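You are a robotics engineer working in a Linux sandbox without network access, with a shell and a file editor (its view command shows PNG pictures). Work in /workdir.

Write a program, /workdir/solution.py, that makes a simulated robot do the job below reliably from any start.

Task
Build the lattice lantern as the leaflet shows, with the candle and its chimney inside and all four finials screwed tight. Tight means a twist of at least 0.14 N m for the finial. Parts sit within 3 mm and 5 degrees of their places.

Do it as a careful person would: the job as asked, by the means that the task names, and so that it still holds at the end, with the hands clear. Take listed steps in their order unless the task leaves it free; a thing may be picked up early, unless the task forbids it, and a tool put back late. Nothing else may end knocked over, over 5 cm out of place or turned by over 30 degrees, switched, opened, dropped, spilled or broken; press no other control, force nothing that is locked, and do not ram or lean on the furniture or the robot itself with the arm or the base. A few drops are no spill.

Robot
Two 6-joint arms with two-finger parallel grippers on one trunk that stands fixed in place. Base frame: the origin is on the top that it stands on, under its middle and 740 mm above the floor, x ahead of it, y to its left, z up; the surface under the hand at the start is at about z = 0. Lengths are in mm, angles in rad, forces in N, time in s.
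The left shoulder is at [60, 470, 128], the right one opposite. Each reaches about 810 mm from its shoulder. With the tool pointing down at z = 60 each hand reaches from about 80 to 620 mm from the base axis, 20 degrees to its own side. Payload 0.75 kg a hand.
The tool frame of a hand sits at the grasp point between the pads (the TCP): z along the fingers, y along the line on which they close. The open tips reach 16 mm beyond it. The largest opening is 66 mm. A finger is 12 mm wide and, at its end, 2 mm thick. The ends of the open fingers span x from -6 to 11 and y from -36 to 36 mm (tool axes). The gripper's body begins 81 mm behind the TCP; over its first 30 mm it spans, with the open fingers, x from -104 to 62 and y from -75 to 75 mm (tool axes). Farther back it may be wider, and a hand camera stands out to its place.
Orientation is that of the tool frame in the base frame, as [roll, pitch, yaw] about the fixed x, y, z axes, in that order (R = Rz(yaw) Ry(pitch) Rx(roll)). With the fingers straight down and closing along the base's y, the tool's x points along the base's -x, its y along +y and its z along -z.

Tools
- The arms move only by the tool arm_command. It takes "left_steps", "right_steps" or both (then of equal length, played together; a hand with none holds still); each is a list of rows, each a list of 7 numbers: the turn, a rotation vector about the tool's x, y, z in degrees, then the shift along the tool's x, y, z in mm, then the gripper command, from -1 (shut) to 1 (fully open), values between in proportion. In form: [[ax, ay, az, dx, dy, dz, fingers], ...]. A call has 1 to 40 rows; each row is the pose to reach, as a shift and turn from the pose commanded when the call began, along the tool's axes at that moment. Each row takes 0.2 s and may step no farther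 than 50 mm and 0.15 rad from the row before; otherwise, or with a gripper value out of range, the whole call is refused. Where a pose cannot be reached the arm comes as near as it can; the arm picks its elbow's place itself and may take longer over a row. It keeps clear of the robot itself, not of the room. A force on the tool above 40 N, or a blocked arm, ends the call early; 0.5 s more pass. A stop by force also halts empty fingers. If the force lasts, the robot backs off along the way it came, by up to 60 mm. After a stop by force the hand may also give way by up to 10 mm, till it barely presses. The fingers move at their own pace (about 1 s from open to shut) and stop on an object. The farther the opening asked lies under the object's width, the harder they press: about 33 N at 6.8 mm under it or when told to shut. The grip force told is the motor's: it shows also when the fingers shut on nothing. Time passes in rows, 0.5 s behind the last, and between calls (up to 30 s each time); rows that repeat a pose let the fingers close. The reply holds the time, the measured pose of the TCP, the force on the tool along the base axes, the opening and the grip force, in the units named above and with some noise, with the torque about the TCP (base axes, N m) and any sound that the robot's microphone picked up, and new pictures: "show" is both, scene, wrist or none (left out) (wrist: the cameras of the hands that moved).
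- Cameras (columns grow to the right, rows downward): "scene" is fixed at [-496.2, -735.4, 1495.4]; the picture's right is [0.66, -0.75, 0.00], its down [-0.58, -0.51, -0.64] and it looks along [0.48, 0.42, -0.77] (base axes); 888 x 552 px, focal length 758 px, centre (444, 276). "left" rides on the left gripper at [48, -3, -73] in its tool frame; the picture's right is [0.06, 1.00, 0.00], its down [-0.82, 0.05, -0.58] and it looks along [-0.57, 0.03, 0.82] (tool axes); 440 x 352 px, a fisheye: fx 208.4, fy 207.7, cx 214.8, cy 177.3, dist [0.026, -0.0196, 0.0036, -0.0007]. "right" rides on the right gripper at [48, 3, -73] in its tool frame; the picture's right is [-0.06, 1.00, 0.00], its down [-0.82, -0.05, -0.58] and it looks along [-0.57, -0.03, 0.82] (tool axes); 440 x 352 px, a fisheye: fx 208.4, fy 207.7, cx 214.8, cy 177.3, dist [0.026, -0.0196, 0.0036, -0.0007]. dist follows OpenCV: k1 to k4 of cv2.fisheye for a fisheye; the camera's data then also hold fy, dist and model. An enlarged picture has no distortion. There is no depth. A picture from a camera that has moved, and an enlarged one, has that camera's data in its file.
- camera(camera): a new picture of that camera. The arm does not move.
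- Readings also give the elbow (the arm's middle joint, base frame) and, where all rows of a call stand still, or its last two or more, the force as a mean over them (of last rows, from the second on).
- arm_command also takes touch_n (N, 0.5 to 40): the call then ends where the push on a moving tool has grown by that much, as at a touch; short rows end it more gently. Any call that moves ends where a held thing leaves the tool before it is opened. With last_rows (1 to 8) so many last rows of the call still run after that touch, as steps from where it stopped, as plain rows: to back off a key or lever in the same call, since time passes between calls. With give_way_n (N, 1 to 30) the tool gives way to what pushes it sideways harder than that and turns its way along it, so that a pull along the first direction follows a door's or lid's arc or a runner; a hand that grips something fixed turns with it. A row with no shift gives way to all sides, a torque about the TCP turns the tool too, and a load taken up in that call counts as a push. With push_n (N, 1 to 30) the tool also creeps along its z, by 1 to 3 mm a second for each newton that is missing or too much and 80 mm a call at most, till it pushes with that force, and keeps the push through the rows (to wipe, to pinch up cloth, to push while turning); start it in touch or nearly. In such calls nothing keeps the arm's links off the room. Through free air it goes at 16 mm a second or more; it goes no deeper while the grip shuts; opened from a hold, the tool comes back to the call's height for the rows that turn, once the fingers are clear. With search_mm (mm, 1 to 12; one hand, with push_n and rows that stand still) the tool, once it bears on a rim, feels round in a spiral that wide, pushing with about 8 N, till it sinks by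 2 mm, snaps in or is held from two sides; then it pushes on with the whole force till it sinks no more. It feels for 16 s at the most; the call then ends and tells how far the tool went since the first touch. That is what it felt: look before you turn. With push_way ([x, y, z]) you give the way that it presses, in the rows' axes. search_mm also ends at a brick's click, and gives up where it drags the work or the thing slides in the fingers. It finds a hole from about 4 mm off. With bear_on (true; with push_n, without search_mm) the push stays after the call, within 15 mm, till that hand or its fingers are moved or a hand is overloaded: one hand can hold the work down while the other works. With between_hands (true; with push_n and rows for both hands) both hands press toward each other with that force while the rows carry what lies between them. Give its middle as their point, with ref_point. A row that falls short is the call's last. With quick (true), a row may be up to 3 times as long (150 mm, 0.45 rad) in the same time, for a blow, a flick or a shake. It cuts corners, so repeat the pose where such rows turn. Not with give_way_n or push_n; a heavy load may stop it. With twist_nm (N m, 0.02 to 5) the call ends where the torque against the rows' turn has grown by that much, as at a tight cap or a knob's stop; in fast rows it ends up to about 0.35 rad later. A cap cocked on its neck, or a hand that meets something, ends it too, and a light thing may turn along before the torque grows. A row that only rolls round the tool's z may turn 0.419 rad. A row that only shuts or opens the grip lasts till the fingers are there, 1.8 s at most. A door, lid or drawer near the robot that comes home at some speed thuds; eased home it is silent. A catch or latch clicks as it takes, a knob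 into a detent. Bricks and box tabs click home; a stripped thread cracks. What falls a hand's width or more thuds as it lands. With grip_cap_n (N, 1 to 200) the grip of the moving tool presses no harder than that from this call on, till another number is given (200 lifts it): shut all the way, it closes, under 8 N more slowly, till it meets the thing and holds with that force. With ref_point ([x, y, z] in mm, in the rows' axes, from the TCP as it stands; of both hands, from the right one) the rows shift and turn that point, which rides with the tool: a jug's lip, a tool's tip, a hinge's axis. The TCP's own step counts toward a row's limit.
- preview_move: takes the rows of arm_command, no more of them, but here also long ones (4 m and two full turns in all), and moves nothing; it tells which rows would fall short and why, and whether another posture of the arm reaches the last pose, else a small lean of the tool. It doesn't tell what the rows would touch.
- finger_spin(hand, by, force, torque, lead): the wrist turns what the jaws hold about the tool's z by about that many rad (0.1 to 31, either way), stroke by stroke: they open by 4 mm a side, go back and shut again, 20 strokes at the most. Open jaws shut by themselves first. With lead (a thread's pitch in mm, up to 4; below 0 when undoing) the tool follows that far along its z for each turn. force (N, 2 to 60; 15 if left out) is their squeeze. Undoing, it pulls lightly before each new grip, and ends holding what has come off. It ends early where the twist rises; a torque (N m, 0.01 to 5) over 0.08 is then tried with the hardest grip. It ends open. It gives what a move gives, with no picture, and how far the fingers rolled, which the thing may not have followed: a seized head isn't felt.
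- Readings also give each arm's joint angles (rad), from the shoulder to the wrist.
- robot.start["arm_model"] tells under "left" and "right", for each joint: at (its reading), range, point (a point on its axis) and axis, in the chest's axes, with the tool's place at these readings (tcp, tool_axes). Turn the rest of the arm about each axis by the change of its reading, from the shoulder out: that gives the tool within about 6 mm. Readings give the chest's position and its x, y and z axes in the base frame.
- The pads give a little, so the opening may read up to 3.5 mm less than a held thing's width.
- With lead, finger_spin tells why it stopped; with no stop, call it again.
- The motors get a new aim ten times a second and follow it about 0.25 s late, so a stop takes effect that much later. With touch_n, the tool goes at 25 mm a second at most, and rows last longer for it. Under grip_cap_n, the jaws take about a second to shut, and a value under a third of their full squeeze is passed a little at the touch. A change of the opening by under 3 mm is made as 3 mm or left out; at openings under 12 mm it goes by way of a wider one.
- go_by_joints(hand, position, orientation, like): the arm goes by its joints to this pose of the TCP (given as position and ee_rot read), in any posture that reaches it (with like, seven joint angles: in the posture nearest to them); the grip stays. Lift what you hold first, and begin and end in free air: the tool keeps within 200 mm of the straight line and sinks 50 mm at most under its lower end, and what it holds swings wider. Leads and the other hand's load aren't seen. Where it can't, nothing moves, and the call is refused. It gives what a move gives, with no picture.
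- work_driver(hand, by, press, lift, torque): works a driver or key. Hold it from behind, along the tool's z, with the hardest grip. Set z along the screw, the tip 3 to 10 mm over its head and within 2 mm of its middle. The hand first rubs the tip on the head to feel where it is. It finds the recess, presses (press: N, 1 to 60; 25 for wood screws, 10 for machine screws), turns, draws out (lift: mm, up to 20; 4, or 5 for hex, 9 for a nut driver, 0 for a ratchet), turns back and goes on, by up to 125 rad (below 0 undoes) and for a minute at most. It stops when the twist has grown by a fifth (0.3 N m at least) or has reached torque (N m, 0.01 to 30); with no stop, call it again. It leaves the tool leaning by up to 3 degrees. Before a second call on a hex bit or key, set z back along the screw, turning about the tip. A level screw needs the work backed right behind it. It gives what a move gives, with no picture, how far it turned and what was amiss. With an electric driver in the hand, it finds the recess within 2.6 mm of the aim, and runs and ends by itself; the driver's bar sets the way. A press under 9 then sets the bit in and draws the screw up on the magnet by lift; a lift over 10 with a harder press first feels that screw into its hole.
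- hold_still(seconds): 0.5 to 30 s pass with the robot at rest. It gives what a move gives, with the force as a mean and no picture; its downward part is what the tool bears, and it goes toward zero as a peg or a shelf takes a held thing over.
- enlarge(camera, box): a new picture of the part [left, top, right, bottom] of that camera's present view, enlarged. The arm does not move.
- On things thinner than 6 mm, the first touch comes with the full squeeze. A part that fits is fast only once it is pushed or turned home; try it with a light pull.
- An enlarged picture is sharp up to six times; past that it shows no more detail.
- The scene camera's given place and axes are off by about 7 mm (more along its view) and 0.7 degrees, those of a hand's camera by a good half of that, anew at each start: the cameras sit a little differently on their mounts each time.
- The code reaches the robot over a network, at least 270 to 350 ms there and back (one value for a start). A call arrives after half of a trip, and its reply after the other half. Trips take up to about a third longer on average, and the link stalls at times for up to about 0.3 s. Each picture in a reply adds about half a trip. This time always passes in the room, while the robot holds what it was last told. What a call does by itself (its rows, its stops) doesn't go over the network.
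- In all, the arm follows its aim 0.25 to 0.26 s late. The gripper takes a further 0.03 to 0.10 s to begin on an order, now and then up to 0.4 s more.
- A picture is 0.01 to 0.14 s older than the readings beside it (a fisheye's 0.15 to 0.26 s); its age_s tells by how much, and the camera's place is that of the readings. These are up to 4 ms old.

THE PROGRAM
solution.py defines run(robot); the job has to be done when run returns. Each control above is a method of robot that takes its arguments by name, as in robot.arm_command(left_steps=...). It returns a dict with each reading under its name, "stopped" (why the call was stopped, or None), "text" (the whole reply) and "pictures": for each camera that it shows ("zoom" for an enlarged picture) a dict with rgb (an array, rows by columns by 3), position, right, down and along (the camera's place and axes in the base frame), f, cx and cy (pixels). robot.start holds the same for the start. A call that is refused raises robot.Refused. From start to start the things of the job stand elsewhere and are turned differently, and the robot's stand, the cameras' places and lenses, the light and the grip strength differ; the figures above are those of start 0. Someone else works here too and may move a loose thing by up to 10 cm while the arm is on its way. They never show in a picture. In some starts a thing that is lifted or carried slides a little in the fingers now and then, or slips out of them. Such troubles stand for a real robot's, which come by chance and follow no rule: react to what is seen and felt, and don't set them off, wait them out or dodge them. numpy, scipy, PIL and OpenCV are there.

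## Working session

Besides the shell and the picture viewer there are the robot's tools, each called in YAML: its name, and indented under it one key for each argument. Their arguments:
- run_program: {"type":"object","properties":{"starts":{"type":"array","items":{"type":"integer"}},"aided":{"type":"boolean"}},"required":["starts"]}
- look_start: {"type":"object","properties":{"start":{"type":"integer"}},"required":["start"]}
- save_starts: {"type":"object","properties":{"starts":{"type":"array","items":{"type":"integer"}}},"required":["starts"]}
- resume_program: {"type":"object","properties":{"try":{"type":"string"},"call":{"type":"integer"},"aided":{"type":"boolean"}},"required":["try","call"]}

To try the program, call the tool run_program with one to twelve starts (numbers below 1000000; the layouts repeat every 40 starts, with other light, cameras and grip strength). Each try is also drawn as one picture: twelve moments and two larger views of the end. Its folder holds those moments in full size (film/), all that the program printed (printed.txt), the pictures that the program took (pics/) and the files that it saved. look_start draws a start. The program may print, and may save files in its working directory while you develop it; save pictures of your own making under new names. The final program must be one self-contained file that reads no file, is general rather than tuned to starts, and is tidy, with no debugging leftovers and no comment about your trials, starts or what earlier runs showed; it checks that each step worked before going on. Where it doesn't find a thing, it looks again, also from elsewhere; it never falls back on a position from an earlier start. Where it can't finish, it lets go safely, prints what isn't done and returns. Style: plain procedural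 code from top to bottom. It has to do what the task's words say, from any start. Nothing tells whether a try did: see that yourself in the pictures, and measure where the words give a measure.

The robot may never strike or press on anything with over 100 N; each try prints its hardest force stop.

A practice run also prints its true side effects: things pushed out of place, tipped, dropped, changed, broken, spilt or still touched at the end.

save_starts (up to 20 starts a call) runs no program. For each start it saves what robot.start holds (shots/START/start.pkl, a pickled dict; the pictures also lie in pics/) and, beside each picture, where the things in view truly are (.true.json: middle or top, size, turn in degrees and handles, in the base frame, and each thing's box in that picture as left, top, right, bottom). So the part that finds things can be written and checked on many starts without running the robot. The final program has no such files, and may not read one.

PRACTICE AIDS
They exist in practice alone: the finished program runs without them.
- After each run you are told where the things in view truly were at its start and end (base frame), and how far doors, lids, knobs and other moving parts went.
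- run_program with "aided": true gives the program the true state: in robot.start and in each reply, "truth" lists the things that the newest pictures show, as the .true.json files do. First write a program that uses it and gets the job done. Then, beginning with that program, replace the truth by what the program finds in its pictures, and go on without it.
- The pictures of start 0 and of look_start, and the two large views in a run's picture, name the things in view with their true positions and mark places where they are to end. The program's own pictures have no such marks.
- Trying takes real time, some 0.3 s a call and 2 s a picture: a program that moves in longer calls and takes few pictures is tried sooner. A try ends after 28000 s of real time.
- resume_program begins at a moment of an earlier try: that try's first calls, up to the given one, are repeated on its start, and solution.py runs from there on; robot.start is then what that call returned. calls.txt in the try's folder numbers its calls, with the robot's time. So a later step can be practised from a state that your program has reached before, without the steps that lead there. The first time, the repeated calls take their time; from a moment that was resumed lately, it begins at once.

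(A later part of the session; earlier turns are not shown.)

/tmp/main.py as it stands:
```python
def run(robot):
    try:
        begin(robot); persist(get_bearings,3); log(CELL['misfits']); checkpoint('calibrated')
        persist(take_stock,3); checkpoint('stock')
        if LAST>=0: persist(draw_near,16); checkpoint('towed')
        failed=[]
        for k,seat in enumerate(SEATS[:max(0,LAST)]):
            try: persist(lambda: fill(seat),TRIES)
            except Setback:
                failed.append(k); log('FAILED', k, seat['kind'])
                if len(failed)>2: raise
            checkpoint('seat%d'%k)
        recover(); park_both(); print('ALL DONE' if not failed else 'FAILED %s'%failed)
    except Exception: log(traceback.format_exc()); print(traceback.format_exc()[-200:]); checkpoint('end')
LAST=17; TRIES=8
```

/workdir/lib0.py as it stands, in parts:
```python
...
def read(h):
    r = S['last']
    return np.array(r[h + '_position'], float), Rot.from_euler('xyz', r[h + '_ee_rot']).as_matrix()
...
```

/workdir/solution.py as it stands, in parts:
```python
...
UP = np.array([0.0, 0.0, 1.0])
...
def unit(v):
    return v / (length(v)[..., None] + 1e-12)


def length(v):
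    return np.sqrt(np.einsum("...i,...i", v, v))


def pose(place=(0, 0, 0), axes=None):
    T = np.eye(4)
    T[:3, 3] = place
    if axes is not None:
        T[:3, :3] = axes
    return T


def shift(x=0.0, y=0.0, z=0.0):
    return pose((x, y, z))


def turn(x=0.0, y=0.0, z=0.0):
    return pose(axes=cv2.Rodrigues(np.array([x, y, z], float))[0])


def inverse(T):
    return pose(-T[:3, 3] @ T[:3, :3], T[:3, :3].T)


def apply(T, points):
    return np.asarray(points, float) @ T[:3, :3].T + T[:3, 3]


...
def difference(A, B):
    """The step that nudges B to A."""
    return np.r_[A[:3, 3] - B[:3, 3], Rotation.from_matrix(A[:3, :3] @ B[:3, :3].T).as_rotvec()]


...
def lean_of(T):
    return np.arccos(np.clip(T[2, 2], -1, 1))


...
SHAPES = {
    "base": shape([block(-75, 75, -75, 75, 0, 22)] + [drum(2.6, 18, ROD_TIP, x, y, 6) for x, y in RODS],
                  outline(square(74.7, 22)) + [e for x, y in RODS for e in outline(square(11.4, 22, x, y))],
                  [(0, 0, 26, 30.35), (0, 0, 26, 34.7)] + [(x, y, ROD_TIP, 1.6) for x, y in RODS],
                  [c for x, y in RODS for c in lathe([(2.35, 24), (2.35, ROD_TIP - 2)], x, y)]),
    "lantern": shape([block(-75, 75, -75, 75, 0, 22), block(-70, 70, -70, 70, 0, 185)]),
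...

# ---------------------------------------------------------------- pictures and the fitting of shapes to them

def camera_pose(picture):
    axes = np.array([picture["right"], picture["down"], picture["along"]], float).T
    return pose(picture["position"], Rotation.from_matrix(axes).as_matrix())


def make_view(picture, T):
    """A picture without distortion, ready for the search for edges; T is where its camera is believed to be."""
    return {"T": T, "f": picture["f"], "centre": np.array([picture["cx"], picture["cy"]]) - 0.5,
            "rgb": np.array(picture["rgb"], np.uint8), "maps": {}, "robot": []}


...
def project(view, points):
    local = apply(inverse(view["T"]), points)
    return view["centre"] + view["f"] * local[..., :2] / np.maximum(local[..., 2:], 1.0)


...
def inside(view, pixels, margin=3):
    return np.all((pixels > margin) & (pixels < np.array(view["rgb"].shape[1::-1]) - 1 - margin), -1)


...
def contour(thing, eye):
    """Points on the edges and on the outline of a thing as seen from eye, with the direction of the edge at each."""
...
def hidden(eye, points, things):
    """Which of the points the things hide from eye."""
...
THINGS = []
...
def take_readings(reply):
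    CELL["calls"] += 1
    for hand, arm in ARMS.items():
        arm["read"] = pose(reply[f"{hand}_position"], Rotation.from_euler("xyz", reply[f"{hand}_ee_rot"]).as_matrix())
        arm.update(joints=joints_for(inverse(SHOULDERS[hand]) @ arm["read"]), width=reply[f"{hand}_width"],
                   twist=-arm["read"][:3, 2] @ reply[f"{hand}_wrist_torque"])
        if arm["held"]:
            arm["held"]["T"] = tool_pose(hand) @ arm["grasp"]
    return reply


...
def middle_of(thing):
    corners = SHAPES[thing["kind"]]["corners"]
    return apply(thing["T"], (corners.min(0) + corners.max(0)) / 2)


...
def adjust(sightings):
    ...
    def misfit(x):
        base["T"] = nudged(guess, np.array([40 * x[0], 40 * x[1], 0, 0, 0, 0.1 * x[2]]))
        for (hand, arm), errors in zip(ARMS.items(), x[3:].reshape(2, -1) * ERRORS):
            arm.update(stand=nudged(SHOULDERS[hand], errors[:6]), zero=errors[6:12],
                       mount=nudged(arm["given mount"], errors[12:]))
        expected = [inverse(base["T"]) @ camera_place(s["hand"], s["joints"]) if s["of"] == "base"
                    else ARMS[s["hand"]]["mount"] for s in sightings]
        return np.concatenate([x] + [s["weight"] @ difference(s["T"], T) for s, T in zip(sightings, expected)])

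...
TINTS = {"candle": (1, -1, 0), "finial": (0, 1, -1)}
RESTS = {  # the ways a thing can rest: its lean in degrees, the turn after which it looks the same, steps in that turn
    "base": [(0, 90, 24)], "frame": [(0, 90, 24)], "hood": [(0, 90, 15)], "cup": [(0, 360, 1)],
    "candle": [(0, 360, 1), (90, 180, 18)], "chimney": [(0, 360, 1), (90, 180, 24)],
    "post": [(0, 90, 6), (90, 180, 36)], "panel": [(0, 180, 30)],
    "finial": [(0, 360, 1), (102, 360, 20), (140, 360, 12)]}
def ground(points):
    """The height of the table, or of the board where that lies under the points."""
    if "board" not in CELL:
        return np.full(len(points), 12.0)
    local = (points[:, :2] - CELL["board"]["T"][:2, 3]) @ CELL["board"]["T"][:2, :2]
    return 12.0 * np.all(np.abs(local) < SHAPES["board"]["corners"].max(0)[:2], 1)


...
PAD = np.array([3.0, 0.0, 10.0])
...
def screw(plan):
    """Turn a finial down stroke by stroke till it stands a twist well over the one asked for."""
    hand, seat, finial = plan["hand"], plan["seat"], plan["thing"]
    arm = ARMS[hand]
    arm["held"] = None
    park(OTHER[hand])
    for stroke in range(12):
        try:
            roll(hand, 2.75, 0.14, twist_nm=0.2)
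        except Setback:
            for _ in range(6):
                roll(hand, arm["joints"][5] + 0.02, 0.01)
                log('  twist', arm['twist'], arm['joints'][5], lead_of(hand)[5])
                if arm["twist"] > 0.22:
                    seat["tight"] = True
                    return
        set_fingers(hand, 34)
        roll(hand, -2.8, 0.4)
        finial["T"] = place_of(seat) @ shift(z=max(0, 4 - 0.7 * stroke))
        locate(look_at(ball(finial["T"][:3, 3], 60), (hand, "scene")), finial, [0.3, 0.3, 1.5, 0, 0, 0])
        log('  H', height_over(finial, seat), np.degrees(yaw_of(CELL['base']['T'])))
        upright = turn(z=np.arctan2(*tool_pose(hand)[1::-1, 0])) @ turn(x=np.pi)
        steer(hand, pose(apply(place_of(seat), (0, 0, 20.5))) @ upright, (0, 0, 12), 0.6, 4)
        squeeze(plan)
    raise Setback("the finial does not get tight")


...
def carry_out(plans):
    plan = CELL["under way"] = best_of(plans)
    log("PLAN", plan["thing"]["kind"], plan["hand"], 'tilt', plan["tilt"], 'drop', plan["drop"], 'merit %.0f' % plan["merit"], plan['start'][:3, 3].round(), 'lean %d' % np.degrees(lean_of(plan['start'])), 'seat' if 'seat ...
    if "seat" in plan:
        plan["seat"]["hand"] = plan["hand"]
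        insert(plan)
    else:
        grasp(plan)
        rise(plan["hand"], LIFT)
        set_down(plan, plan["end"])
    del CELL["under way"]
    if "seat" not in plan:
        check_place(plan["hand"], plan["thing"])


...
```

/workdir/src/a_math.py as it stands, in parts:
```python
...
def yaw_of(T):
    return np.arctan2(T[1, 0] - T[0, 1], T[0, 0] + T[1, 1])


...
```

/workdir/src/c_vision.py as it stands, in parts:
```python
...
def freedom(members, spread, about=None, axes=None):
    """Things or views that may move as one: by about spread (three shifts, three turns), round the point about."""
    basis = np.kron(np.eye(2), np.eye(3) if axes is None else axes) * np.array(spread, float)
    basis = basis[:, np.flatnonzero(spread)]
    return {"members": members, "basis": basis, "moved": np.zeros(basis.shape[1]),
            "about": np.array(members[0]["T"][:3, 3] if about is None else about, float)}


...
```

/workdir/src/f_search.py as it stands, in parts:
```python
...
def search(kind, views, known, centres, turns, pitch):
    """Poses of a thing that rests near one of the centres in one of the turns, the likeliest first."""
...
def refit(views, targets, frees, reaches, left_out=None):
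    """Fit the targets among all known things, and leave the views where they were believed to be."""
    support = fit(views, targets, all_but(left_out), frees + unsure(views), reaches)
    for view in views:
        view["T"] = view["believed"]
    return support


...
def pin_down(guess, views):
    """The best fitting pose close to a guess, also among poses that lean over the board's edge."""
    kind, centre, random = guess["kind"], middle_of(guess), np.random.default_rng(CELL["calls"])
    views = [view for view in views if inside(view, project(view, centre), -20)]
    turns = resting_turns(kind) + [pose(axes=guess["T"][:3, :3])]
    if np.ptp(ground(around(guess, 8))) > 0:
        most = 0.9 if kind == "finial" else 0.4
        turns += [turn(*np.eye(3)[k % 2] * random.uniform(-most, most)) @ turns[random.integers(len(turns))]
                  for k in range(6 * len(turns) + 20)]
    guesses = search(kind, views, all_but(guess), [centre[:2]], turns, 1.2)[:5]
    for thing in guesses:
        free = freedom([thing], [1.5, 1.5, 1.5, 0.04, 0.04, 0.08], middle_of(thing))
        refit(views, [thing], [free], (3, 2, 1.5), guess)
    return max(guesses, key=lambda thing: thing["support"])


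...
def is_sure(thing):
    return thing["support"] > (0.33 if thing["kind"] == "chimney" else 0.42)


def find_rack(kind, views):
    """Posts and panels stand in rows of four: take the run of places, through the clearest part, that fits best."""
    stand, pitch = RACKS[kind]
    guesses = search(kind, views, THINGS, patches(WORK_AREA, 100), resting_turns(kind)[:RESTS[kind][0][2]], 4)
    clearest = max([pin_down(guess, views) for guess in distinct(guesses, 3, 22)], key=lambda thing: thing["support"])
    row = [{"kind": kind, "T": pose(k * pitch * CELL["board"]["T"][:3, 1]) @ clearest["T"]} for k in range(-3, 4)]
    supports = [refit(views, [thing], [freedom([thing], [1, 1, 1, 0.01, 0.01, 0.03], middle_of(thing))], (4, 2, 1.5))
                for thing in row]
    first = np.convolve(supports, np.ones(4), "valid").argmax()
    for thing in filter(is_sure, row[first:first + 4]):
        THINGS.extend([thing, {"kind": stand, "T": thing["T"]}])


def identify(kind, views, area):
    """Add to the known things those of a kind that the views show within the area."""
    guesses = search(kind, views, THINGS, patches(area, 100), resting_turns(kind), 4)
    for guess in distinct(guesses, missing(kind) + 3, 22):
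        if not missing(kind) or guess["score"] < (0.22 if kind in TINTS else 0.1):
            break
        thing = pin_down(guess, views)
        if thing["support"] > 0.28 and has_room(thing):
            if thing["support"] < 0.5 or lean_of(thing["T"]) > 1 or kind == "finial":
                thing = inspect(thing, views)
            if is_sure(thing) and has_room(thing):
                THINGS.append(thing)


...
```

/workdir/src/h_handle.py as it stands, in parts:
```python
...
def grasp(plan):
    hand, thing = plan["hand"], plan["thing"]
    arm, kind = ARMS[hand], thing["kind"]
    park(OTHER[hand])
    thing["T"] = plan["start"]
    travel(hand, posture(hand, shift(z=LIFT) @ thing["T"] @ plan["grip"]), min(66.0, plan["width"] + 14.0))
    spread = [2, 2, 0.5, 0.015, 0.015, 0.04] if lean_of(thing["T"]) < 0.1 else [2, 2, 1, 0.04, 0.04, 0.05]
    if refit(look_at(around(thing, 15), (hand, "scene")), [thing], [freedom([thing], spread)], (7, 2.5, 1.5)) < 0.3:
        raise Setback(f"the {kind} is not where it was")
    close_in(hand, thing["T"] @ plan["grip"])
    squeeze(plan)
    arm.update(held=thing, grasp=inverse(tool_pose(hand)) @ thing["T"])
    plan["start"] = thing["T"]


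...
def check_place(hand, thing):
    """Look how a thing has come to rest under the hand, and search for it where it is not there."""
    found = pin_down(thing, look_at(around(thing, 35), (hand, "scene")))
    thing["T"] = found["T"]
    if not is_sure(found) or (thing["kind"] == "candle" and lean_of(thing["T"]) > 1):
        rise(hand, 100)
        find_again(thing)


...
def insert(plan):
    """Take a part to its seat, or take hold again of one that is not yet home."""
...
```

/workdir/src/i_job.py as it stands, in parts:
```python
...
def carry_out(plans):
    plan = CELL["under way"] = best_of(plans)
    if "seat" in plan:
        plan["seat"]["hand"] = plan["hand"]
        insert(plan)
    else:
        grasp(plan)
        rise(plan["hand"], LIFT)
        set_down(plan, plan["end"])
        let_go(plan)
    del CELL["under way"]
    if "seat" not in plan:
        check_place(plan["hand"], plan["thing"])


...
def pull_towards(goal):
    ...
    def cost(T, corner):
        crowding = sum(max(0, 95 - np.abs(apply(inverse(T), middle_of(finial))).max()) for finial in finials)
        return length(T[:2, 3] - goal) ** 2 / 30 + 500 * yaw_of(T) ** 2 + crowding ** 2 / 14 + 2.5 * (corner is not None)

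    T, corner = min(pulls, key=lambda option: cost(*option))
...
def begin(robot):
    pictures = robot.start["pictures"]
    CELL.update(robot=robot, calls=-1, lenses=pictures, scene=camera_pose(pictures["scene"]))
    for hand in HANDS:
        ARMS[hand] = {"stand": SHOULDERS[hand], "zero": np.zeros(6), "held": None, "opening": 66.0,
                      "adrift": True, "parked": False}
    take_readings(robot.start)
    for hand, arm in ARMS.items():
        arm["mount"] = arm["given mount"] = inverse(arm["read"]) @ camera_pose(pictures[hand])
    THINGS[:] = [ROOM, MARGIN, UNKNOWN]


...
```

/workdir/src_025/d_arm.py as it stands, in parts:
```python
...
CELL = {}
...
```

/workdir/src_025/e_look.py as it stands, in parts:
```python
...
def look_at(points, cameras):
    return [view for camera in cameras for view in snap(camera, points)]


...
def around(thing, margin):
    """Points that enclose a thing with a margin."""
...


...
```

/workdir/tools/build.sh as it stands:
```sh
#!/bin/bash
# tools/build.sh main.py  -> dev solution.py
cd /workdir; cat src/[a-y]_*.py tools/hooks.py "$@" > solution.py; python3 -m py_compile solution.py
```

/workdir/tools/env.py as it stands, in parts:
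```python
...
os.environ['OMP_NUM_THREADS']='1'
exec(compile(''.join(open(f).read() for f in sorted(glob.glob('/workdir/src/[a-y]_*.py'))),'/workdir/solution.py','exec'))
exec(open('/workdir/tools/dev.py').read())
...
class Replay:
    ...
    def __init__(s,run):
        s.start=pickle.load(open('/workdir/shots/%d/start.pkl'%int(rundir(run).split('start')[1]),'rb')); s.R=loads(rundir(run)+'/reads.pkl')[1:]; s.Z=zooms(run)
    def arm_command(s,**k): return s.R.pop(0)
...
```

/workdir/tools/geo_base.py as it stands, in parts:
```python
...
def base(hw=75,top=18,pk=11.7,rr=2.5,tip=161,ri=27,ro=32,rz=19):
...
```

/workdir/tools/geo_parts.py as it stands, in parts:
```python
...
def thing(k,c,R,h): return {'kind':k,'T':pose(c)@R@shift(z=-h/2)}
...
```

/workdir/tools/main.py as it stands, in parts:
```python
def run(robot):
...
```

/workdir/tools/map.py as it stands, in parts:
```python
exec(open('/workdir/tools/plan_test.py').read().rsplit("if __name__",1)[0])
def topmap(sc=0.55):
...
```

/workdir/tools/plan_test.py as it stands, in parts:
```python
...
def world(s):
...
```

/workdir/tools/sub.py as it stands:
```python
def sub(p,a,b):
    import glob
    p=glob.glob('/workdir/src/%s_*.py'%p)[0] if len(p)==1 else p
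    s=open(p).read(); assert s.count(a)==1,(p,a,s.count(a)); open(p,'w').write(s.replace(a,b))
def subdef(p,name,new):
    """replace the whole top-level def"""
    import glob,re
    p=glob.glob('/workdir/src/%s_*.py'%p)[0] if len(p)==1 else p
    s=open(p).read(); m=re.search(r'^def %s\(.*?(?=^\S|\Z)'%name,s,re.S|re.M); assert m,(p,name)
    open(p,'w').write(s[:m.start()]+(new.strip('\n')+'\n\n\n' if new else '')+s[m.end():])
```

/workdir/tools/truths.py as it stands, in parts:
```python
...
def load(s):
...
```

```bash
cd /workdir && tools/build.sh && cat > tools/dry.py <<'E'
# end-to-end dry run of solution.py: ideal arms, line drawings as pictures, injected faults. tools/dry.py START [fault rate]
import sys,os
exec(open('/workdir/tools/plan_test.py').read().rsplit("OUT=[]",1)[0])
s=int(sys.argv[1]); RATE=float(sys.argv[2]); world(s); TRUE=[t for t in THINGS if t['kind'] not in('room','margin')]
os.makedirs('/tmp/dry%d'%s,exist_ok=True); os.chdir('/tmp/dry%d'%s); os.system('rm -f *')
G={}; exec(compile(open('/workdir/solution.py').read(),'/workdir/solution.py','exec'),G); rnd=np.random.default_rng(s)
class Rob(Fake):
    held=None; strokes=0
    def enlarge(s,camera,box):
        T=camera_pose(s.start['pictures']['scene']) if camera=='scene' else s.T[camera]@G['ARMS'][camera]['given mount']
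        L=s.start['pictures'][camera]; b=(np.reshape(box,(2,2))-(L['cx'],L['cy']))/L['f']; b=b if camera=='scene' else np.tan(b)
        f=440/np.ptp(b,axis=0).max(); c=220-f*b.mean(0); p={'f':f,'cx':c[0],'cy':c[1],'rgb':np.full((440,440,3),120,np.uint8)}; v=make_view(p,T); im=np.zeros((440,440),np.float32)
        for t in TRUE:
            if not inside(v,project(v,middle_of(t)),-300) and t['kind'] not in('board','leaflet') or t['kind'] in('peg','holder'): continue
            if t['kind'] in TINTS: cv2.circle(p['rgb'],tuple(project(v,middle_of(t)).astype(int).tolist()),int(9*f/length(middle_of(t)-T[:3,3])),(190,60,60) if t['kind']=='candle' else (150,150,30),-1)
            for k in [t]+([dict(t,kind='wick')] if t['kind']=='candle' else []):
                P,W=contour(k,T[:3,3])
                if not len(P): continue
                m=~hidden(T[:3,3],P,TRUE)&(apply(inverse(T),P)[:,2]>20)&inside(v,project(v,P),-10); h=SHAPES[k['kind']]['spacing']*.6
                for a,b in zip(project(v,P[m]-h*W[m]),project(v,P[m]+h*W[m])):
                    n=unit(b-a)[::-1]*(1,-1)
                    for sg in(1,-1): cv2.line(p['rgb'],tuple(((a+sg*.8*n)*16).astype(int).tolist()),tuple(((b+sg*.8*n)*16).astype(int).tolist()),(120,120+60*sg,120+60*sg),1,cv2.LINE_AA,4)
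        return {'pictures':{'zoom':p}}
    def arm_command(s,**k):
        h='left' if 'left_steps' in k else 'right'; super().arm_command(**k); s.r['stopped']=None; s.r['clock']=s.rows*.1
        if s.held and s.held[0]==h:
            t=s.held[1]; t['T']=s.T[h]@s.held[2]
            if t['kind']=='base': t['T']=shift(*t['T'][:2,3],12)
            elif rnd.random()<RATE/2: s.held[2]=pose(PAD)@turn(y=rnd.normal()*.12)@pose(-PAD)@s.held[2]; print('slide')
            if s.r[h+'_width']>1:
                s.held=None; near=[x for x in G['SEATS'] if x['kind']==t['kind'] and length(difference(TRUE[0]['T']@x['T'],t['T'])[:2])<9]
                if near: t['T']=TRUE[0]['T']@near[0]['T']@shift(z=6*(t['kind']=='post' and rnd.random()<.3))
                elif t['kind']!='base':
                    l=lean_of(t['T']); want=np.radians(RESTS[t['kind']][int(l>1)][0]); ax=unit(np.cross(UP,t['T'][:3,2])); m=middle_of(t)
                    t['T']=pose(m)@turn(*ax*(want-l))@pose(-m)@t['T']; t['T']=shift(z=ground(m[None])[0]-apply(t['T'],SHAPES[t['kind']]['corners'])[:,2].min())@t['T']
        elif s.r[h+'_width']<1:
            plan=G['CELL']['under way']; kind=plan['thing']['kind'].replace('rod','base'); t=min([t for t in TRUE if t['kind']==kind],key=lambda t:length(middle_of(t)-middle_of(plan['thing'])))
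            s.held=[h,t,inverse(s.T[h])@t['T'],plan['width']]
        if abs(s.r[h+'_width']-25)<.01:
            for t in TRUE:
                if t['kind']=='post' and t['T'][2,3]>30: t['T'][2,3]=28
        if s.held: s.r[s.held[0]+'_width']=s.held[3]-1
        if 'twist_nm' in k:
            s.strokes+=1; s.r[h+'_wrist_torque']=[0,0,.3*(s.strokes%3==0)]
            if s.strokes%3==0: s.r['stopped']='the torque grew'
        elif rnd.random()<RATE: s.r['stopped']='fake stop'
        return s.r
G['run'](Rob(pickle.load(open('/workdir/shots/%d/start.pkl'%s,'rb'))))
E
(timeout 560 python3 tools/dry.py 11 0.015 > /tmp/d1.txt 2>&1 &); timeout 560 python3 tools/dry.py 1 0 ; cat /tmp/d1.txt; grep -E "CHECK|SETB|CAST|Trace|Error|JOG" /tmp/dry1/dev.txt | cut -c1-120
```

```text
Giving up: it did not work in many tries. Not done: drawing the base near, cup, candle, chimney, post, post, post, post, panel, panel, panel, panel, frame, finial, finial, finial, finial, hood.
42 CHECKPOINT get_bearings cpu 8 clock 42.800000000000004 MB 160
99 CHECKPOINT take_stock cpu 106 clock 88.10000000000001 MB 331
360 SETBACK it did not work in many tries
361 CHECKPOINT withdraw cpu 148 clock 182.60000000000002 MB 331
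```

```bash
cd /workdir && sleep 60; cat /tmp/d1.txt; grep -E "CHECK|SETB|CAST|Trace|Error|JOG|BASE|PLAN" /tmp/dry1/dev.txt | cut -c1-120 | head -12; grep -E "CHECK|SETB|CAST|Trace|Error|JOG|BASE|PLAN" /tmp/dry11/dev.txt | cut -c1-120 | head -30;  awk '$1>=99 && $1<=113' /tmp/dry1/dev.txt | cut -c1-150 | tail -15
```

```text
Trying again: the rod is not where it was.
Trying again: fake stop.
Giving up: it did not work in many tries. Not done: drawing the base near, cup, candle, chimney, post, post, post, post, panel, panel, panel, panel, frame, finial, finial, finial, finial, hood.
42 CHECKPOINT get_bearings cpu 8 clock 42.800000000000004 MB 160
99 CHECKPOINT take_stock cpu 106 clock 88.10000000000001 MB 331
113 BASE [303.  20.] -0.0 0.81
126 BASE [288.  13.] -0.0 0.81
139 BASE [289.  13.] -0.0 0.81
152 BASE [290.  12.] -0.0 0.81
165 BASE [286.  15.] -0.0 0.81
178 BASE [286.  11.] -0.0 0.81
191 BASE [287.  10.] -0.0 0.81
204 BASE [288.  10.] -0.0 0.81
217 BASE [289.  10.] -0.0 0.81
230 BASE [285.  12.] -0.0 0.81
41 CHECKPOINT get_bearings cpu 8 clock 46.1 MB 161
92 CHECKPOINT take_stock cpu 99 clock 83.10000000000001 MB 340
96 SETBACK the rod is not where it was
112 BASE [360. -61.] -0.0 0.81
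112 PLAN finial right tilt -130 w 30 drop 0 merit -27 [257.  67.  24.] lean 101 [ 128. -116.   13.]
144 BASE [297.  15.] 0.0 0.80
157 BASE [286.  11.] 0.0 0.79
170 BASE [287.  11.] 0.0 0.81
183 BASE [288.  11.] 0.0 0.81
196 BASE [289.  10.] -0.0 0.81
209 BASE [285.  13.] -0.0 0.81
222 BASE [286.  13.] 0.0 0.81
235 BASE [286.  12.] 0.0 0.80
248 BASE [287.  12.] 0.0 0.81
261 BASE [288.  12.] 0.0 0.81
274 BASE [289.  11.] -0.0 0.80
287 BASE [285.  14.] -0.0 0.81
300 BASE [286.  14.] 0.0 0.81
313 BASE [287.  14.] 0.0 0.81
324 SETBACK fake stop
341 BASE [288.  13.] 0.0 0.80
354 BASE [288.  13.] 0.0 0.80
354 SETBACK it did not work in many tries
355 CHECKPOINT withdraw cpu 161 clock 198.9 MB 340
99 PIN finial [ 270. -313.   20.] by [ 0. -0. -0.] lean 101 sc 0.41 s 0.78
99 CHECKPOINT take_stock cpu 106 clock 88.10000000000001 MB 331
102  fit rod 0.81 | r101 0.78 s102 0.80 | [-0.  0.  0.  0. -0. -0.] [ 0.  0.  0. -0. -0. -0.]
103   move_ -> [-0.4  0.1 -7.3 -1.1  0.5  0. ] z 179.3 lead [0 0 0 0 0 0] Fz 0
104   servo [ 0.3  0.4 -3.3] z 173.3
105   move_ -> [-0.4 -0.7  0.1 -0.3  0.1  0. ] z 154.9 lead [0 0 0 0 0 0] Fz 0
106   servo [-0.  -0.  -0.3] z 154.3
107   fingers right [ 0 33] 4 0.1 z 164.4
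108   move_ -> [ -0.9  -5.6 -20.6  -2.5   1.1   0.1] z 34.6 lead [0 0 0 0 0 0] Fz 0
110   fingers right [13] 13.0 0.1 z 200.0
111   move_ -> [-0.6 -1.4 -6.  -0.8  0.4 -0. ] z 240.9 lead [0 0 0 0 0 0] Fz 0
113  fit base 0.81 | r112 0.80 s113 0.81 | [ 2.   4.4  0.   0.   0.  -0. ] [-0.  -0.1 -0.   0.   0.   0. ]
113 BASE [303.  20.] -0.0 0.81
```

```bash
cd /workdir && python3 - <<'E'
exec(open('/workdir/tools/sub.py').read())
sub('i','''        return length(T[:2, 3] - goal) ** 2 / 30 + 500 * yaw_of(T) ** 2 + crowding ** 2 / 14 + 2.5 * (corner is not None)
''','''        effort = 0 if corner is None else 1.5 + 0.3 * CELL["pulls"] ** 2
        return length(T[:2, 3] - goal) ** 2 / 30 + 500 * yaw_of(T) ** 2 + crowding ** 2 / 14 + effort
''')
sub('i','''    del CELL["under way"]
    base["T"] =''','''    del CELL["under way"]
    CELL["pulls"] += 1
    base["T"] =''')
sub('i','calls=-1,','calls=-1, pulls=0,')
sub('/workdir/tools/dry.py',"G['run'](","G['friction']=lambda j: np.zeros((2,6))\nG['run'](")
E
tools/build.sh; (timeout 570 python3 tools/dry.py 11 0.015 > /tmp/d1.txt 2>&1 &); timeout 570 python3 tools/dry.py 1 0 ; cat /tmp/d1.txt; grep -E "CHECK|SETB|CAST|Trace|Error|JOG" /tmp/dry1/dev.txt | cut -c1-120
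```

```text
The lantern is built and its finials are tight.
42 CHECKPOINT get_bearings cpu 7 clock 43.300000000000004 MB 160
99 CHECKPOINT take_stock cpu 100 clock 88.7 MB 334
123 CHECKPOINT draw_near cpu 105 clock 98.30000000000001 MB 334
135 CAST cup 0.24 -> 0.43 [-2.2  7.   1.7 22.6 -1.   2.5]
139 CAST cup 0.39 -> 0.44 [-0.4  1.3  0.1 -0.9  2.1  3.1]
154 CHECKPOINT seat1 cpu 113 clock 113.10000000000001 MB 334
186 CHECKPOINT seat2 cpu 117 clock 129.1 MB 334
221 CHECKPOINT seat3 cpu 120 clock 148.5 MB 334
260 CHECKPOINT seat4 cpu 124 clock 168.60000000000002 MB 334
302 JOG
318 CHECKPOINT seat5 cpu 129 clock 206.9 MB 334
359 CHECKPOINT seat6 cpu 133 clock 227.4 MB 334
400 CHECKPOINT seat7 cpu 136 clock 246.0 MB 334
439 CHECKPOINT seat8 cpu 141 clock 266.6 MB 334
477 CHECKPOINT seat9 cpu 147 clock 286.7 MB 334
515 CHECKPOINT seat10 cpu 152 clock 305.5 MB 334
553 CHECKPOINT seat11 cpu 156 clock 324.1 MB 334
587 CHECKPOINT seat12 cpu 160 clock 339.90000000000003 MB 334
653 CHECKPOINT seat13 cpu 166 clock 386.3 MB 334
736 CHECKPOINT seat14 cpu 173 clock 442.0 MB 334
802 CHECKPOINT seat15 cpu 179 clock 485.3 MB 334
871 CHECKPOINT seat16 cpu 185 clock 541.2 MB 334
907 CHECKPOINT seat17 cpu 189 clock 563.1 MB 334
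909 CHECKPOINT withdraw cpu 189 clock 567.8000000000001 MB 334
```

```bash
cd /workdir && sleep 90; cat /tmp/d1.txt; grep -E "CHECK|SETB|CAST|Trace|Error|JOG|False \[" /tmp/dry11/dev.txt | cut -c1-100; awk '$1>=123 && $1<=140' /tmp/dry1/dev.txt | cut -c1-150; grep -E "PIN|fit" /tmp/dry1/dev.txt | awk '$1>42 && $1<100' | cut -c1-80 | head -50
```

```text
Trying again: the rod is not where it was.
Trying again: fake stop.
Trying again: fake stop.
Trying again: fake stop.
Trying again: fake stop.
slide
Trying again: fake stop.
Trying again: fake stop.
Trying again: fake stop.
Trying again: fake stop.
The lantern is built and its finials are tight.
41 CHECKPOINT get_bearings cpu 7 clock 46.6 MB 161
91 CHECKPOINT take_stock cpu 94 clock 81.4 MB 338
95 SETBACK the rod is not where it was
137 CHECKPOINT draw_near cpu 113 clock 114.7 MB 338
168 CHECKPOINT seat1 cpu 116 clock 130.3 MB 338
201 CHECKPOINT seat2 cpu 119 clock 149.8 MB 338
235 CHECKPOINT seat3 cpu 123 clock 169.10000000000002 MB 338
275 CHECKPOINT seat4 cpu 127 clock 189.60000000000002 MB 338
276 SETBACK fake stop
323 CHECKPOINT seat5 cpu 132 clock 210.10000000000002 MB 338
360 SETBACK fake stop
367 RESULT post False [ 0.   0.   5.9  0.  -0.  -0. ] 0.78
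367 JOG
384 CHECKPOINT seat6 cpu 138 clock 240.4 MB 338
391 SETBACK fake stop
437 CHECKPOINT seat7 cpu 142 clock 263.2 MB 338
476 CHECKPOINT seat8 cpu 148 clock 282.90000000000003 MB 338
514 CHECKPOINT seat9 cpu 153 clock 301.6 MB 338
542 SETBACK fake stop
549 CHECKPOINT seat10 cpu 158 clock 318.8 MB 338
588 CHECKPOINT seat11 cpu 162 clock 339.5 MB 338
622 CHECKPOINT seat12 cpu 166 clock 359.6 MB 338
644 SETBACK fake stop
706 SETBACK fake stop
716 RESULT finial False [ 0.  0.  0. -0.  0.  0.] 0.78
734 CHECKPOINT seat13 cpu 177 clock 432.1 MB 338
803 CHECKPOINT seat14 cpu 184 clock 484.3 MB 338
869 CHECKPOINT seat15 cpu 191 clock 530.4 MB 338
912 SETBACK fake stop
918 RESULT finial False [-0.  -0.1  0.1 -0.  -0.  -0. ] 0.76
950 CHECKPOINT seat16 cpu 197 clock 583.3000000000001 MB 338
971 SETBACK fake stop
1015 CHECKPOINT seat17 cpu 204 clock 621.6 MB 338
1017 CHECKPOINT withdraw cpu 205 clock 625.7 MB 338
123  fit base 0.81 | r122 0.80 s123 0.81 | [ 0.  0.  0.  0.  0. -0.] [-0. -0. -0.  0. -0.  0.]
123 BASE [286.   4.] -0.0 0.81
123 CHECKPOINT draw_near cpu 105 clock 98.30000000000001 MB 334
123 PLAN cup right tilt 10 w 60 drop 0 merit -12 [ 138. -266.   15.] lean 21 seat
126  fit cup 0.35 | r125 0.29 s126 0.43 | [-1.4  1.7  0.6 -1.2 -1.9 -1.2] [ 0.2 -0.2 -0.1  0.   0.   0. ]
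127   move_ -> [-0. -0. -0.  0.  0.  0.] z 44.9 lead [0 0 0 0 0 0] Fz 0
128   move_ -> [-0. -0. -0.  0.  0.  0.] z 27.9 lead [0 0 0 0 0 0] Fz 0
129   fingers right [ 0 20] 59 0.1 z 38.3
130   move_ -> [ 0.  0. -0.  0.  0.  0.] z 60.7 lead [0 0 0 0 0 0] Fz 0
135  fit cup 0.24 base 0.80 | l133 0.62 r134 0.49 s135 0.70 | [-0.2 -0.2 -2.8  1.9  0.4  0. ] [0. 0. 0. 0. 0. 0.]
135 CAST cup 0.24 -> 0.43 [-2.2  7.   1.7 22.6 -1.   2.5]
136   move_ -> [-0. -0. -0. -0. -0.  0.] z 45.0 lead [0 0 0 0 0 0] Fz 0
139  fit cup 0.39 base 0.81 | l137 0.54 r138 0.46 s139 0.77 | [-0.   0.7 -0.3 -0.1  0.4 -0. ] [ 0. -0.  0.  0.  0.  0.]
139 CAST cup 0.39 -> 0.44 [-0.4  1.3  0.1 -0.9  2.1  3.1]
140   servo [ 0.3 -0.3 -1.2] z 42.2
81  fit board 0.65 | s43 0.31 s44 0.00 s45 0.52 | [-2.  0.  0.  0.  0. -0.]
81  fit leaflet 0.82 | s43 0.00 s44 0.00 s45 0.00 | [-10.1  -0.    0.    0.    0
81 PIN frame [ 401. -168.   18.] by [ 1. -2.  0.] lean 0 sc 0.33 s 0.80
81 PIN hood [ 159. -149.   38.] by [-1.  1.  0.] lean 0 sc 0.33 s 0.76
81 PIN post [380. 270.  75.] by [-1. -0.  1.] lean 0 sc 0.34 s 0.77
81 PIN post [380. 160.  75.] by [-1. -1.  1.] lean 0 sc 0.31 s 0.77
81 PIN post [380. 215.  75.] by [ 3. -2.  1.] lean 0 sc 0.27 s 0.76
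81  fit post 0.02 | s43 0.00 s44 0.00 s45 0.00 | [ 0.5 -0.2 -0.1  0.1  0.1 -0.2]
81  fit post 0.18 | s43 0.00 s44 0.00 s45 0.00 | [-2.   0.3  0.   0.  -0.1 -0.4]
81  fit post 0.06 | s43 0.00 s44 0.00 s45 0.00 | [-1.6  0.  -0.2  0.1 -0.5  0.1]
81  fit post 0.77 | s43 0.00 s44 0.00 s45 0.00 | [-0. -0.  0. -0.  0. -0.] [0. 0
81  fit post 0.76 | s43 0.00 s44 0.00 s45 0.00 | [-0.1  0.   0.1  0.   0.   0.2]
81  fit post 0.77 | s43 0.00 s44 0.00 s45 0.00 | [-0.  -0.1  0.1 -0.  -0.  -0.1]
81  fit post 0.76 | s43 0.00 s44 0.00 s45 0.00 | [-0.1  0.   0.1 -0.   0.   0.1]
81 PIN cup [ 138. -270.   23.] by [-2. -2.  8.] lean 21 sc 0.28 s 0.65
81 PIN candle [101.   5.  16.] by [-0.  1. -0.] lean 89 sc 0.54 s 0.79
83 PIN candle [101.   5.  16.] by [0. 0. 0.] lean 89 sc 0.53 s 0.79
83  fit wick 0.00 | l83 0.00 s43 0.00 s44 0.00 | [0. 0. 0. 0. 0. 0.]
83  fit wick 0.57 | l83 0.62 s43 0.00 s44 0.00 | [ 0. -0.  0.  0.  0.  0.]
83 PIN panel [240. 160.  71.] by [-3. -2.  0.] lean 0 sc 0.31 s 0.67
83 PIN panel [240. 205.  71.] by [ 1. -1.  0.] lean 0 sc 0.27 s 0.61
83 PIN panel [240. 295.  71.] by [1. 1. 0.] lean 0 sc 0.25 s 0.54
83  fit panel 0.01 | s43 0.00 s44 0.00 s45 0.00 | [-0.5  0.3  0.1 -0.1 -0.1  0.4
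83  fit panel 0.10 | s43 0.00 s44 0.00 s45 0.00 | [-1.5  1.  -0.   0.  -0.1  1.3
83  fit panel 0.02 | s43 0.00 s44 0.00 s45 0.00 | [-0.1 -0.7  0.2  0.2  0.  -0.4
83  fit panel 0.67 | s43 0.00 s44 0.00 s45 0.00 | [-0. -0.  0.  0. -0. -0.] [0. 
83  fit panel 0.61 | s43 0.00 s44 0.00 s45 0.00 | [-0.   0.   0.1  0.2 -0.   0.1
83  fit panel 0.56 | s43 0.00 s44 0.00 s45 0.00 | [ 0.   0.   0.   0.1 -0.   0. 
83  fit panel 0.54 | s43 0.00 s44 0.00 s45 0.00 | [ 0.   0.1  0.   0.2 -0.1  0. 
83 PIN chimney [ 199. -455.   26.] by [-1.  2. -0.] lean 91 sc 0.37 s 0.86
86 PIN chimney [ 199. -455.   26.] by [-0.  0.  0.] lean 91 sc 0.38 s 0.85
86 PIN finial [148. 133.  13.] by [-0. -1.  1.] lean 148 sc 0.44 s 0.71
91 PIN finial [148. 133.  13.] by [ 0.  0. -0.] lean 148 sc 0.50 s 0.76
91 PIN finial [161.  79.  21.] by [ 1. -2. -1.] lean 101 sc 0.41 s 0.70
94 PIN finial [161.  79.  21.] by [-0.  0.  0.] lean 101 sc 0.44 s 0.74
94 PIN finial [473. 170.   9.] by [ 1.  1. -1.] lean 101 sc 0.39 s 0.67
96 PIN finial [473. 170.   9.] by [ 0. -0. -0.] lean 101 sc 0.41 s 0.73
96 PIN finial [ 270. -313.   21.] by [-1. -2. -1.] lean 102 sc 0.37 s 0.73
99 PIN finial [ 270. -313.   20.] by [ 0.  0. -0.] lean 101 sc 0.41 s 0.78
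```

```bash
cd /workdir && python3 - <<'E'
import re,glob,collections,sys
import numpy as np
sys.path.insert(0,'tools'); import truths
H=collections.defaultdict(list)
for r in (0,3,5,14,20,8,1,9):
    L=open(f'/workdir/runs/025_start{r}/dev.txt').read().split('\n')
    for a,l in zip(L,L[1:]):
        m=re.search(r'fit (\w+) (\S+) \|',l)
        if m and ('PLAN' in a or m[1]=='rod'): H[m[1]].append(float(m[2]))
for k in H: print(k,len(H[k]),sorted(H[k])[:12],np.median(H[k]))
for s in range(40):
    for t in truths.load(s):
        if 3<t['tilt']<85 : print(s,t['name'][-5:],t['tilt'],[int(x) for x in t['centre']],end='; ')
E
```

```text
finial 57 [0.49, 0.49, 0.5, 0.5, 0.51, 0.51, 0.51, 0.52, 0.52, 0.52, 0.52, 0.53] 0.58
rod 18 [0.54, 0.56, 0.62, 0.65, 0.65, 0.66, 0.67, 0.68, 0.69, 0.7, 0.7, 0.7] 0.695
cup 7 [0.67, 0.69, 0.71, 0.72, 0.72, 0.72, 0.73] 0.72
candle 11 [0.09, 0.56, 0.63, 0.65, 0.67, 0.71, 0.71, 0.72, 0.72, 0.74, 0.77] 0.71
chimney 7 [0.21, 0.48, 0.48, 0.49, 0.51, 0.54, 0.56] 0.49
post 28 [0.66, 0.66, 0.66, 0.67, 0.67, 0.67, 0.68, 0.68, 0.68, 0.68, 0.68, 0.68] 0.69
panel 44 [0.25, 0.26, 0.27, 0.27, 0.29, 0.29, 0.37, 0.37, 0.5, 0.51, 0.51, 0.52] 0.615
frame 6 [0.66, 0.67, 0.67, 0.68, 0.69, 0.69] 0.675
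hood 13 [0.67, 0.67, 0.67, 0.68, 0.69, 0.69, 0.69, 0.7, 0.7, 0.7, 0.7, 0.7] 0.69
0  hood 13 [310, -376, 36]; 1 e cup 17 [140, -270, 17]; 2  hood 15 [435, -375, 36]; 4  hood 12 [422, -429, 36]; 5  hood 16 [395, -428, 35]; 8 e cup 22 [199, -143, 19]; 8  hood 12 [407, -382, 35]; 13  hood 12 [434, -380, 36]; 15 e cup 22 [148, -174, 19]; 15  hood 14 [422, -385, 34]; 16  hood 12 [344, -383, 35]; 17 e cup 17 [141, -153, 17]; 18 e cup 18 [215, -377, 17]; 20  hood 14 [422, -375, 36]; 21  hood 12 [342, -378, 36]; 29  hood 15 [397, -422, 37]; 31 e cup 16 [189, -305, 17]; 35  hood 11 [446, -432, 35]; 36  hood 16 [312, -377, 36]; 39 e cup 19 [145, -180, 18]; 
```

```bash
cd /workdir && python3 - <<'E'
exec(open('/workdir/tools/sub.py').read())
sub('f','''middle_of(thing))], (4, 2, 1.5))''','''middle_of(thing))], (3, 2, 1.5))''')
sub('f','''most = 0.9 if kind == "finial" else 0.4''','''most = 0.9 if kind == "finial" else 0.45''')
sub('f','''range(6 * len(turns) + 20)''','''range(5 * len(turns) + 60)''')
sub('f','''if thing["support"] < 0.5 or lean_of(thing["T"]) > 1 or''','''if thing["support"] < 0.5 or lean_of(thing["T"]) > 0.1 or''')
sub('h','''    if refit(look_at(around(thing, 15), (hand, "scene")), [thing], [freedom([thing], spread)], (7, 2.5, 1.5)) < 0.3:
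''','''    refit(look_at(around(thing, 15), (hand, "scene")), [thing], [freedom([thing], spread)], (7, 2.5, 1.5))
    if thing["support"] < 0.3 or not (is_sure(thing) or "checked" in thing or kind == "rod"):
''')
sub('h','''    thing["T"] = found["T"]
''','''    thing.update(T=found["T"], checked=True)
''')
E
tools/build.sh; (timeout 170 python3 tools/dry.py 8 0.0 > /tmp/d1.txt 2>&1 &); timeout 170 python3 tools/dry.py 1 0 ; cat /tmp/d1.txt; grep -E "CHECK|SETB|CAST|Trace|Error|JOG|cup" /tmp/dry1/dev.txt /tmp/dry8/dev.txt -h| cut -c1-100 | grep -v "base"
```

```text
42 CHECKPOINT get_bearings cpu 8 clock 43.300000000000004 MB 160
81 PIN cup [ 138. -270.   22.] by [-2. -2.  7.] lean 18 sc 0.28 s 0.67
84 PIN cup [ 140. -270.   17.] by [ 2. -0. -5.] lean 16 sc 0.26 s 0.80
102 CHECKPOINT take_stock cpu 113 clock 94.30000000000001 MB 204
126 CHECKPOINT draw_near cpu 119 clock 104.30000000000001 MB 204
126 PLAN cup right tilt -10 w 60 drop 0 merit -12 [ 143. -270.    8.] lean 16 seat
129  fit cup 0.82 | r128 0.82 s129 0.81 | [-0.  -0.1  0.  -0.  -0.  -0. ] [ 0.  -0.1 -0.  -0.  -0.  
156 RESULT cup True [-0. -0. -0.  0.  0.  0.] 0.82
156 CHECKPOINT seat1 cpu 122 clock 118.9 MB 204
188 CHECKPOINT seat2 cpu 126 clock 135.1 MB 204
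223 CHECKPOINT seat3 cpu 130 clock 154.5 MB 204
263 CHECKPOINT seat4 cpu 133 clock 176.3 MB 204
304 JOG
321 CHECKPOINT seat5 cpu 140 clock 211.60000000000002 MB 204
362 CHECKPOINT seat6 cpu 144 clock 230.20000000000002 MB 204
403 JOG
420 CHECKPOINT seat7 cpu 149 clock 266.90000000000003 MB 204
460 CHECKPOINT seat8 cpu 156 clock 289.6 MB 204
499 CHECKPOINT seat9 cpu 161 clock 310.70000000000005 MB 204
537 CHECKPOINT seat10 cpu 167 clock 329.3 MB 204
41 CHECKPOINT get_bearings cpu 7 clock 44.900000000000006 MB 160
83 PIN cup [ 199. -143.   19.] by [-1. -1.  4.] lean 21 sc 0.35 s 0.74
85 PIN cup [ 199. -143.   19.] by [-0. -0.  0.] lean 22 sc 0.41 s 0.76
96 CHECKPOINT take_stock cpu 114 clock 87.4 MB 204
99 SETBACK the rod is not where it was
140 CHECKPOINT draw_near cpu 127 clock 115.4 MB 204
140 PLAN cup right tilt 10 w 60 drop 0 merit -13 [ 202. -143.   11.] lean 22 seat
145  fit cup 0.81 | r144 0.82 s145 0.61 | [-0.   0.   0.   0.1 -0.   0.1] [-0. -0. -0. -0. -0. -0.]
173 RESULT cup True [ 0. -0.  0. -0.  0. -0.] 0.82
173 CHECKPOINT seat1 cpu 130 clock 139.0 MB 204
205 CHECKPOINT seat2 cpu 134 clock 155.8 MB 204
238 CHECKPOINT seat3 cpu 138 clock 172.3 MB 204
278 CHECKPOINT seat4 cpu 142 clock 196.20000000000002 MB 204
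319 CHECKPOINT seat5 cpu 146 clock 215.10000000000002 MB 204
360 JOG
376 CHECKPOINT seat6 cpu 152 clock 245.5 MB 204
417 JOG
434 CHECKPOINT seat7 cpu 158 clock 279.0 MB 204
472 CHECKPOINT seat8 cpu 163 clock 297.40000000000003 MB 204
```

```bash
cd /workdir && ls && ls src tools && wc -l src/*.py solution.py && cat tools/build.sh && free -m && df -h /workdir | tail -1
```

```text
__pycache__
lib0.py
pics
runs
shots
solution.py
src
src_025
start0
tools
src:
a_math.py
b_shapes.py
c_vision.py
d_arm.py
e_look.py
f_search.py
g_grasp.py
h_handle.py
i_job.py

tools:
build.sh
cam.py
det_test.py
dev.py
dry.py
dv.sh
env.py
ev.sh
fing1.py
fing2.py
geo_base.py
geo_parts.py
hooks.py
id_test.py
kin1.py
kin2.py
kin3.py
kin4.py
m_screw.py
main.py
map.py
mkstate.py
mon.sh
mont.py
plan_test.py
resume.py
show.py
sub.py
sysid.py
sysid2.py
sysid3.py
times.py
truths.py
    68 src/a_math.py
   122 src/b_shapes.py
   180 src/c_vision.py
   283 src/d_arm.py
   163 src/e_look.py
   299 src/f_search.py
   130 src/g_grasp.py
   292 src/h_handle.py
   219 src/i_job.py
  1864 solution.py
  3620 total
#!/bin/bash
# tools/build.sh main.py  -> dev solution.py
cd /workdir; cat src/[a-y]_*.py tools/hooks.py "$@" > solution.py; python3 -m py_compile solution.py
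               total        used        free      shared  buff/cache   available
Mem:            3984         210        3867          13          60        3773
Swap:              0           0           0
/dev/vda        252G  1.8G   80G   3% /
```

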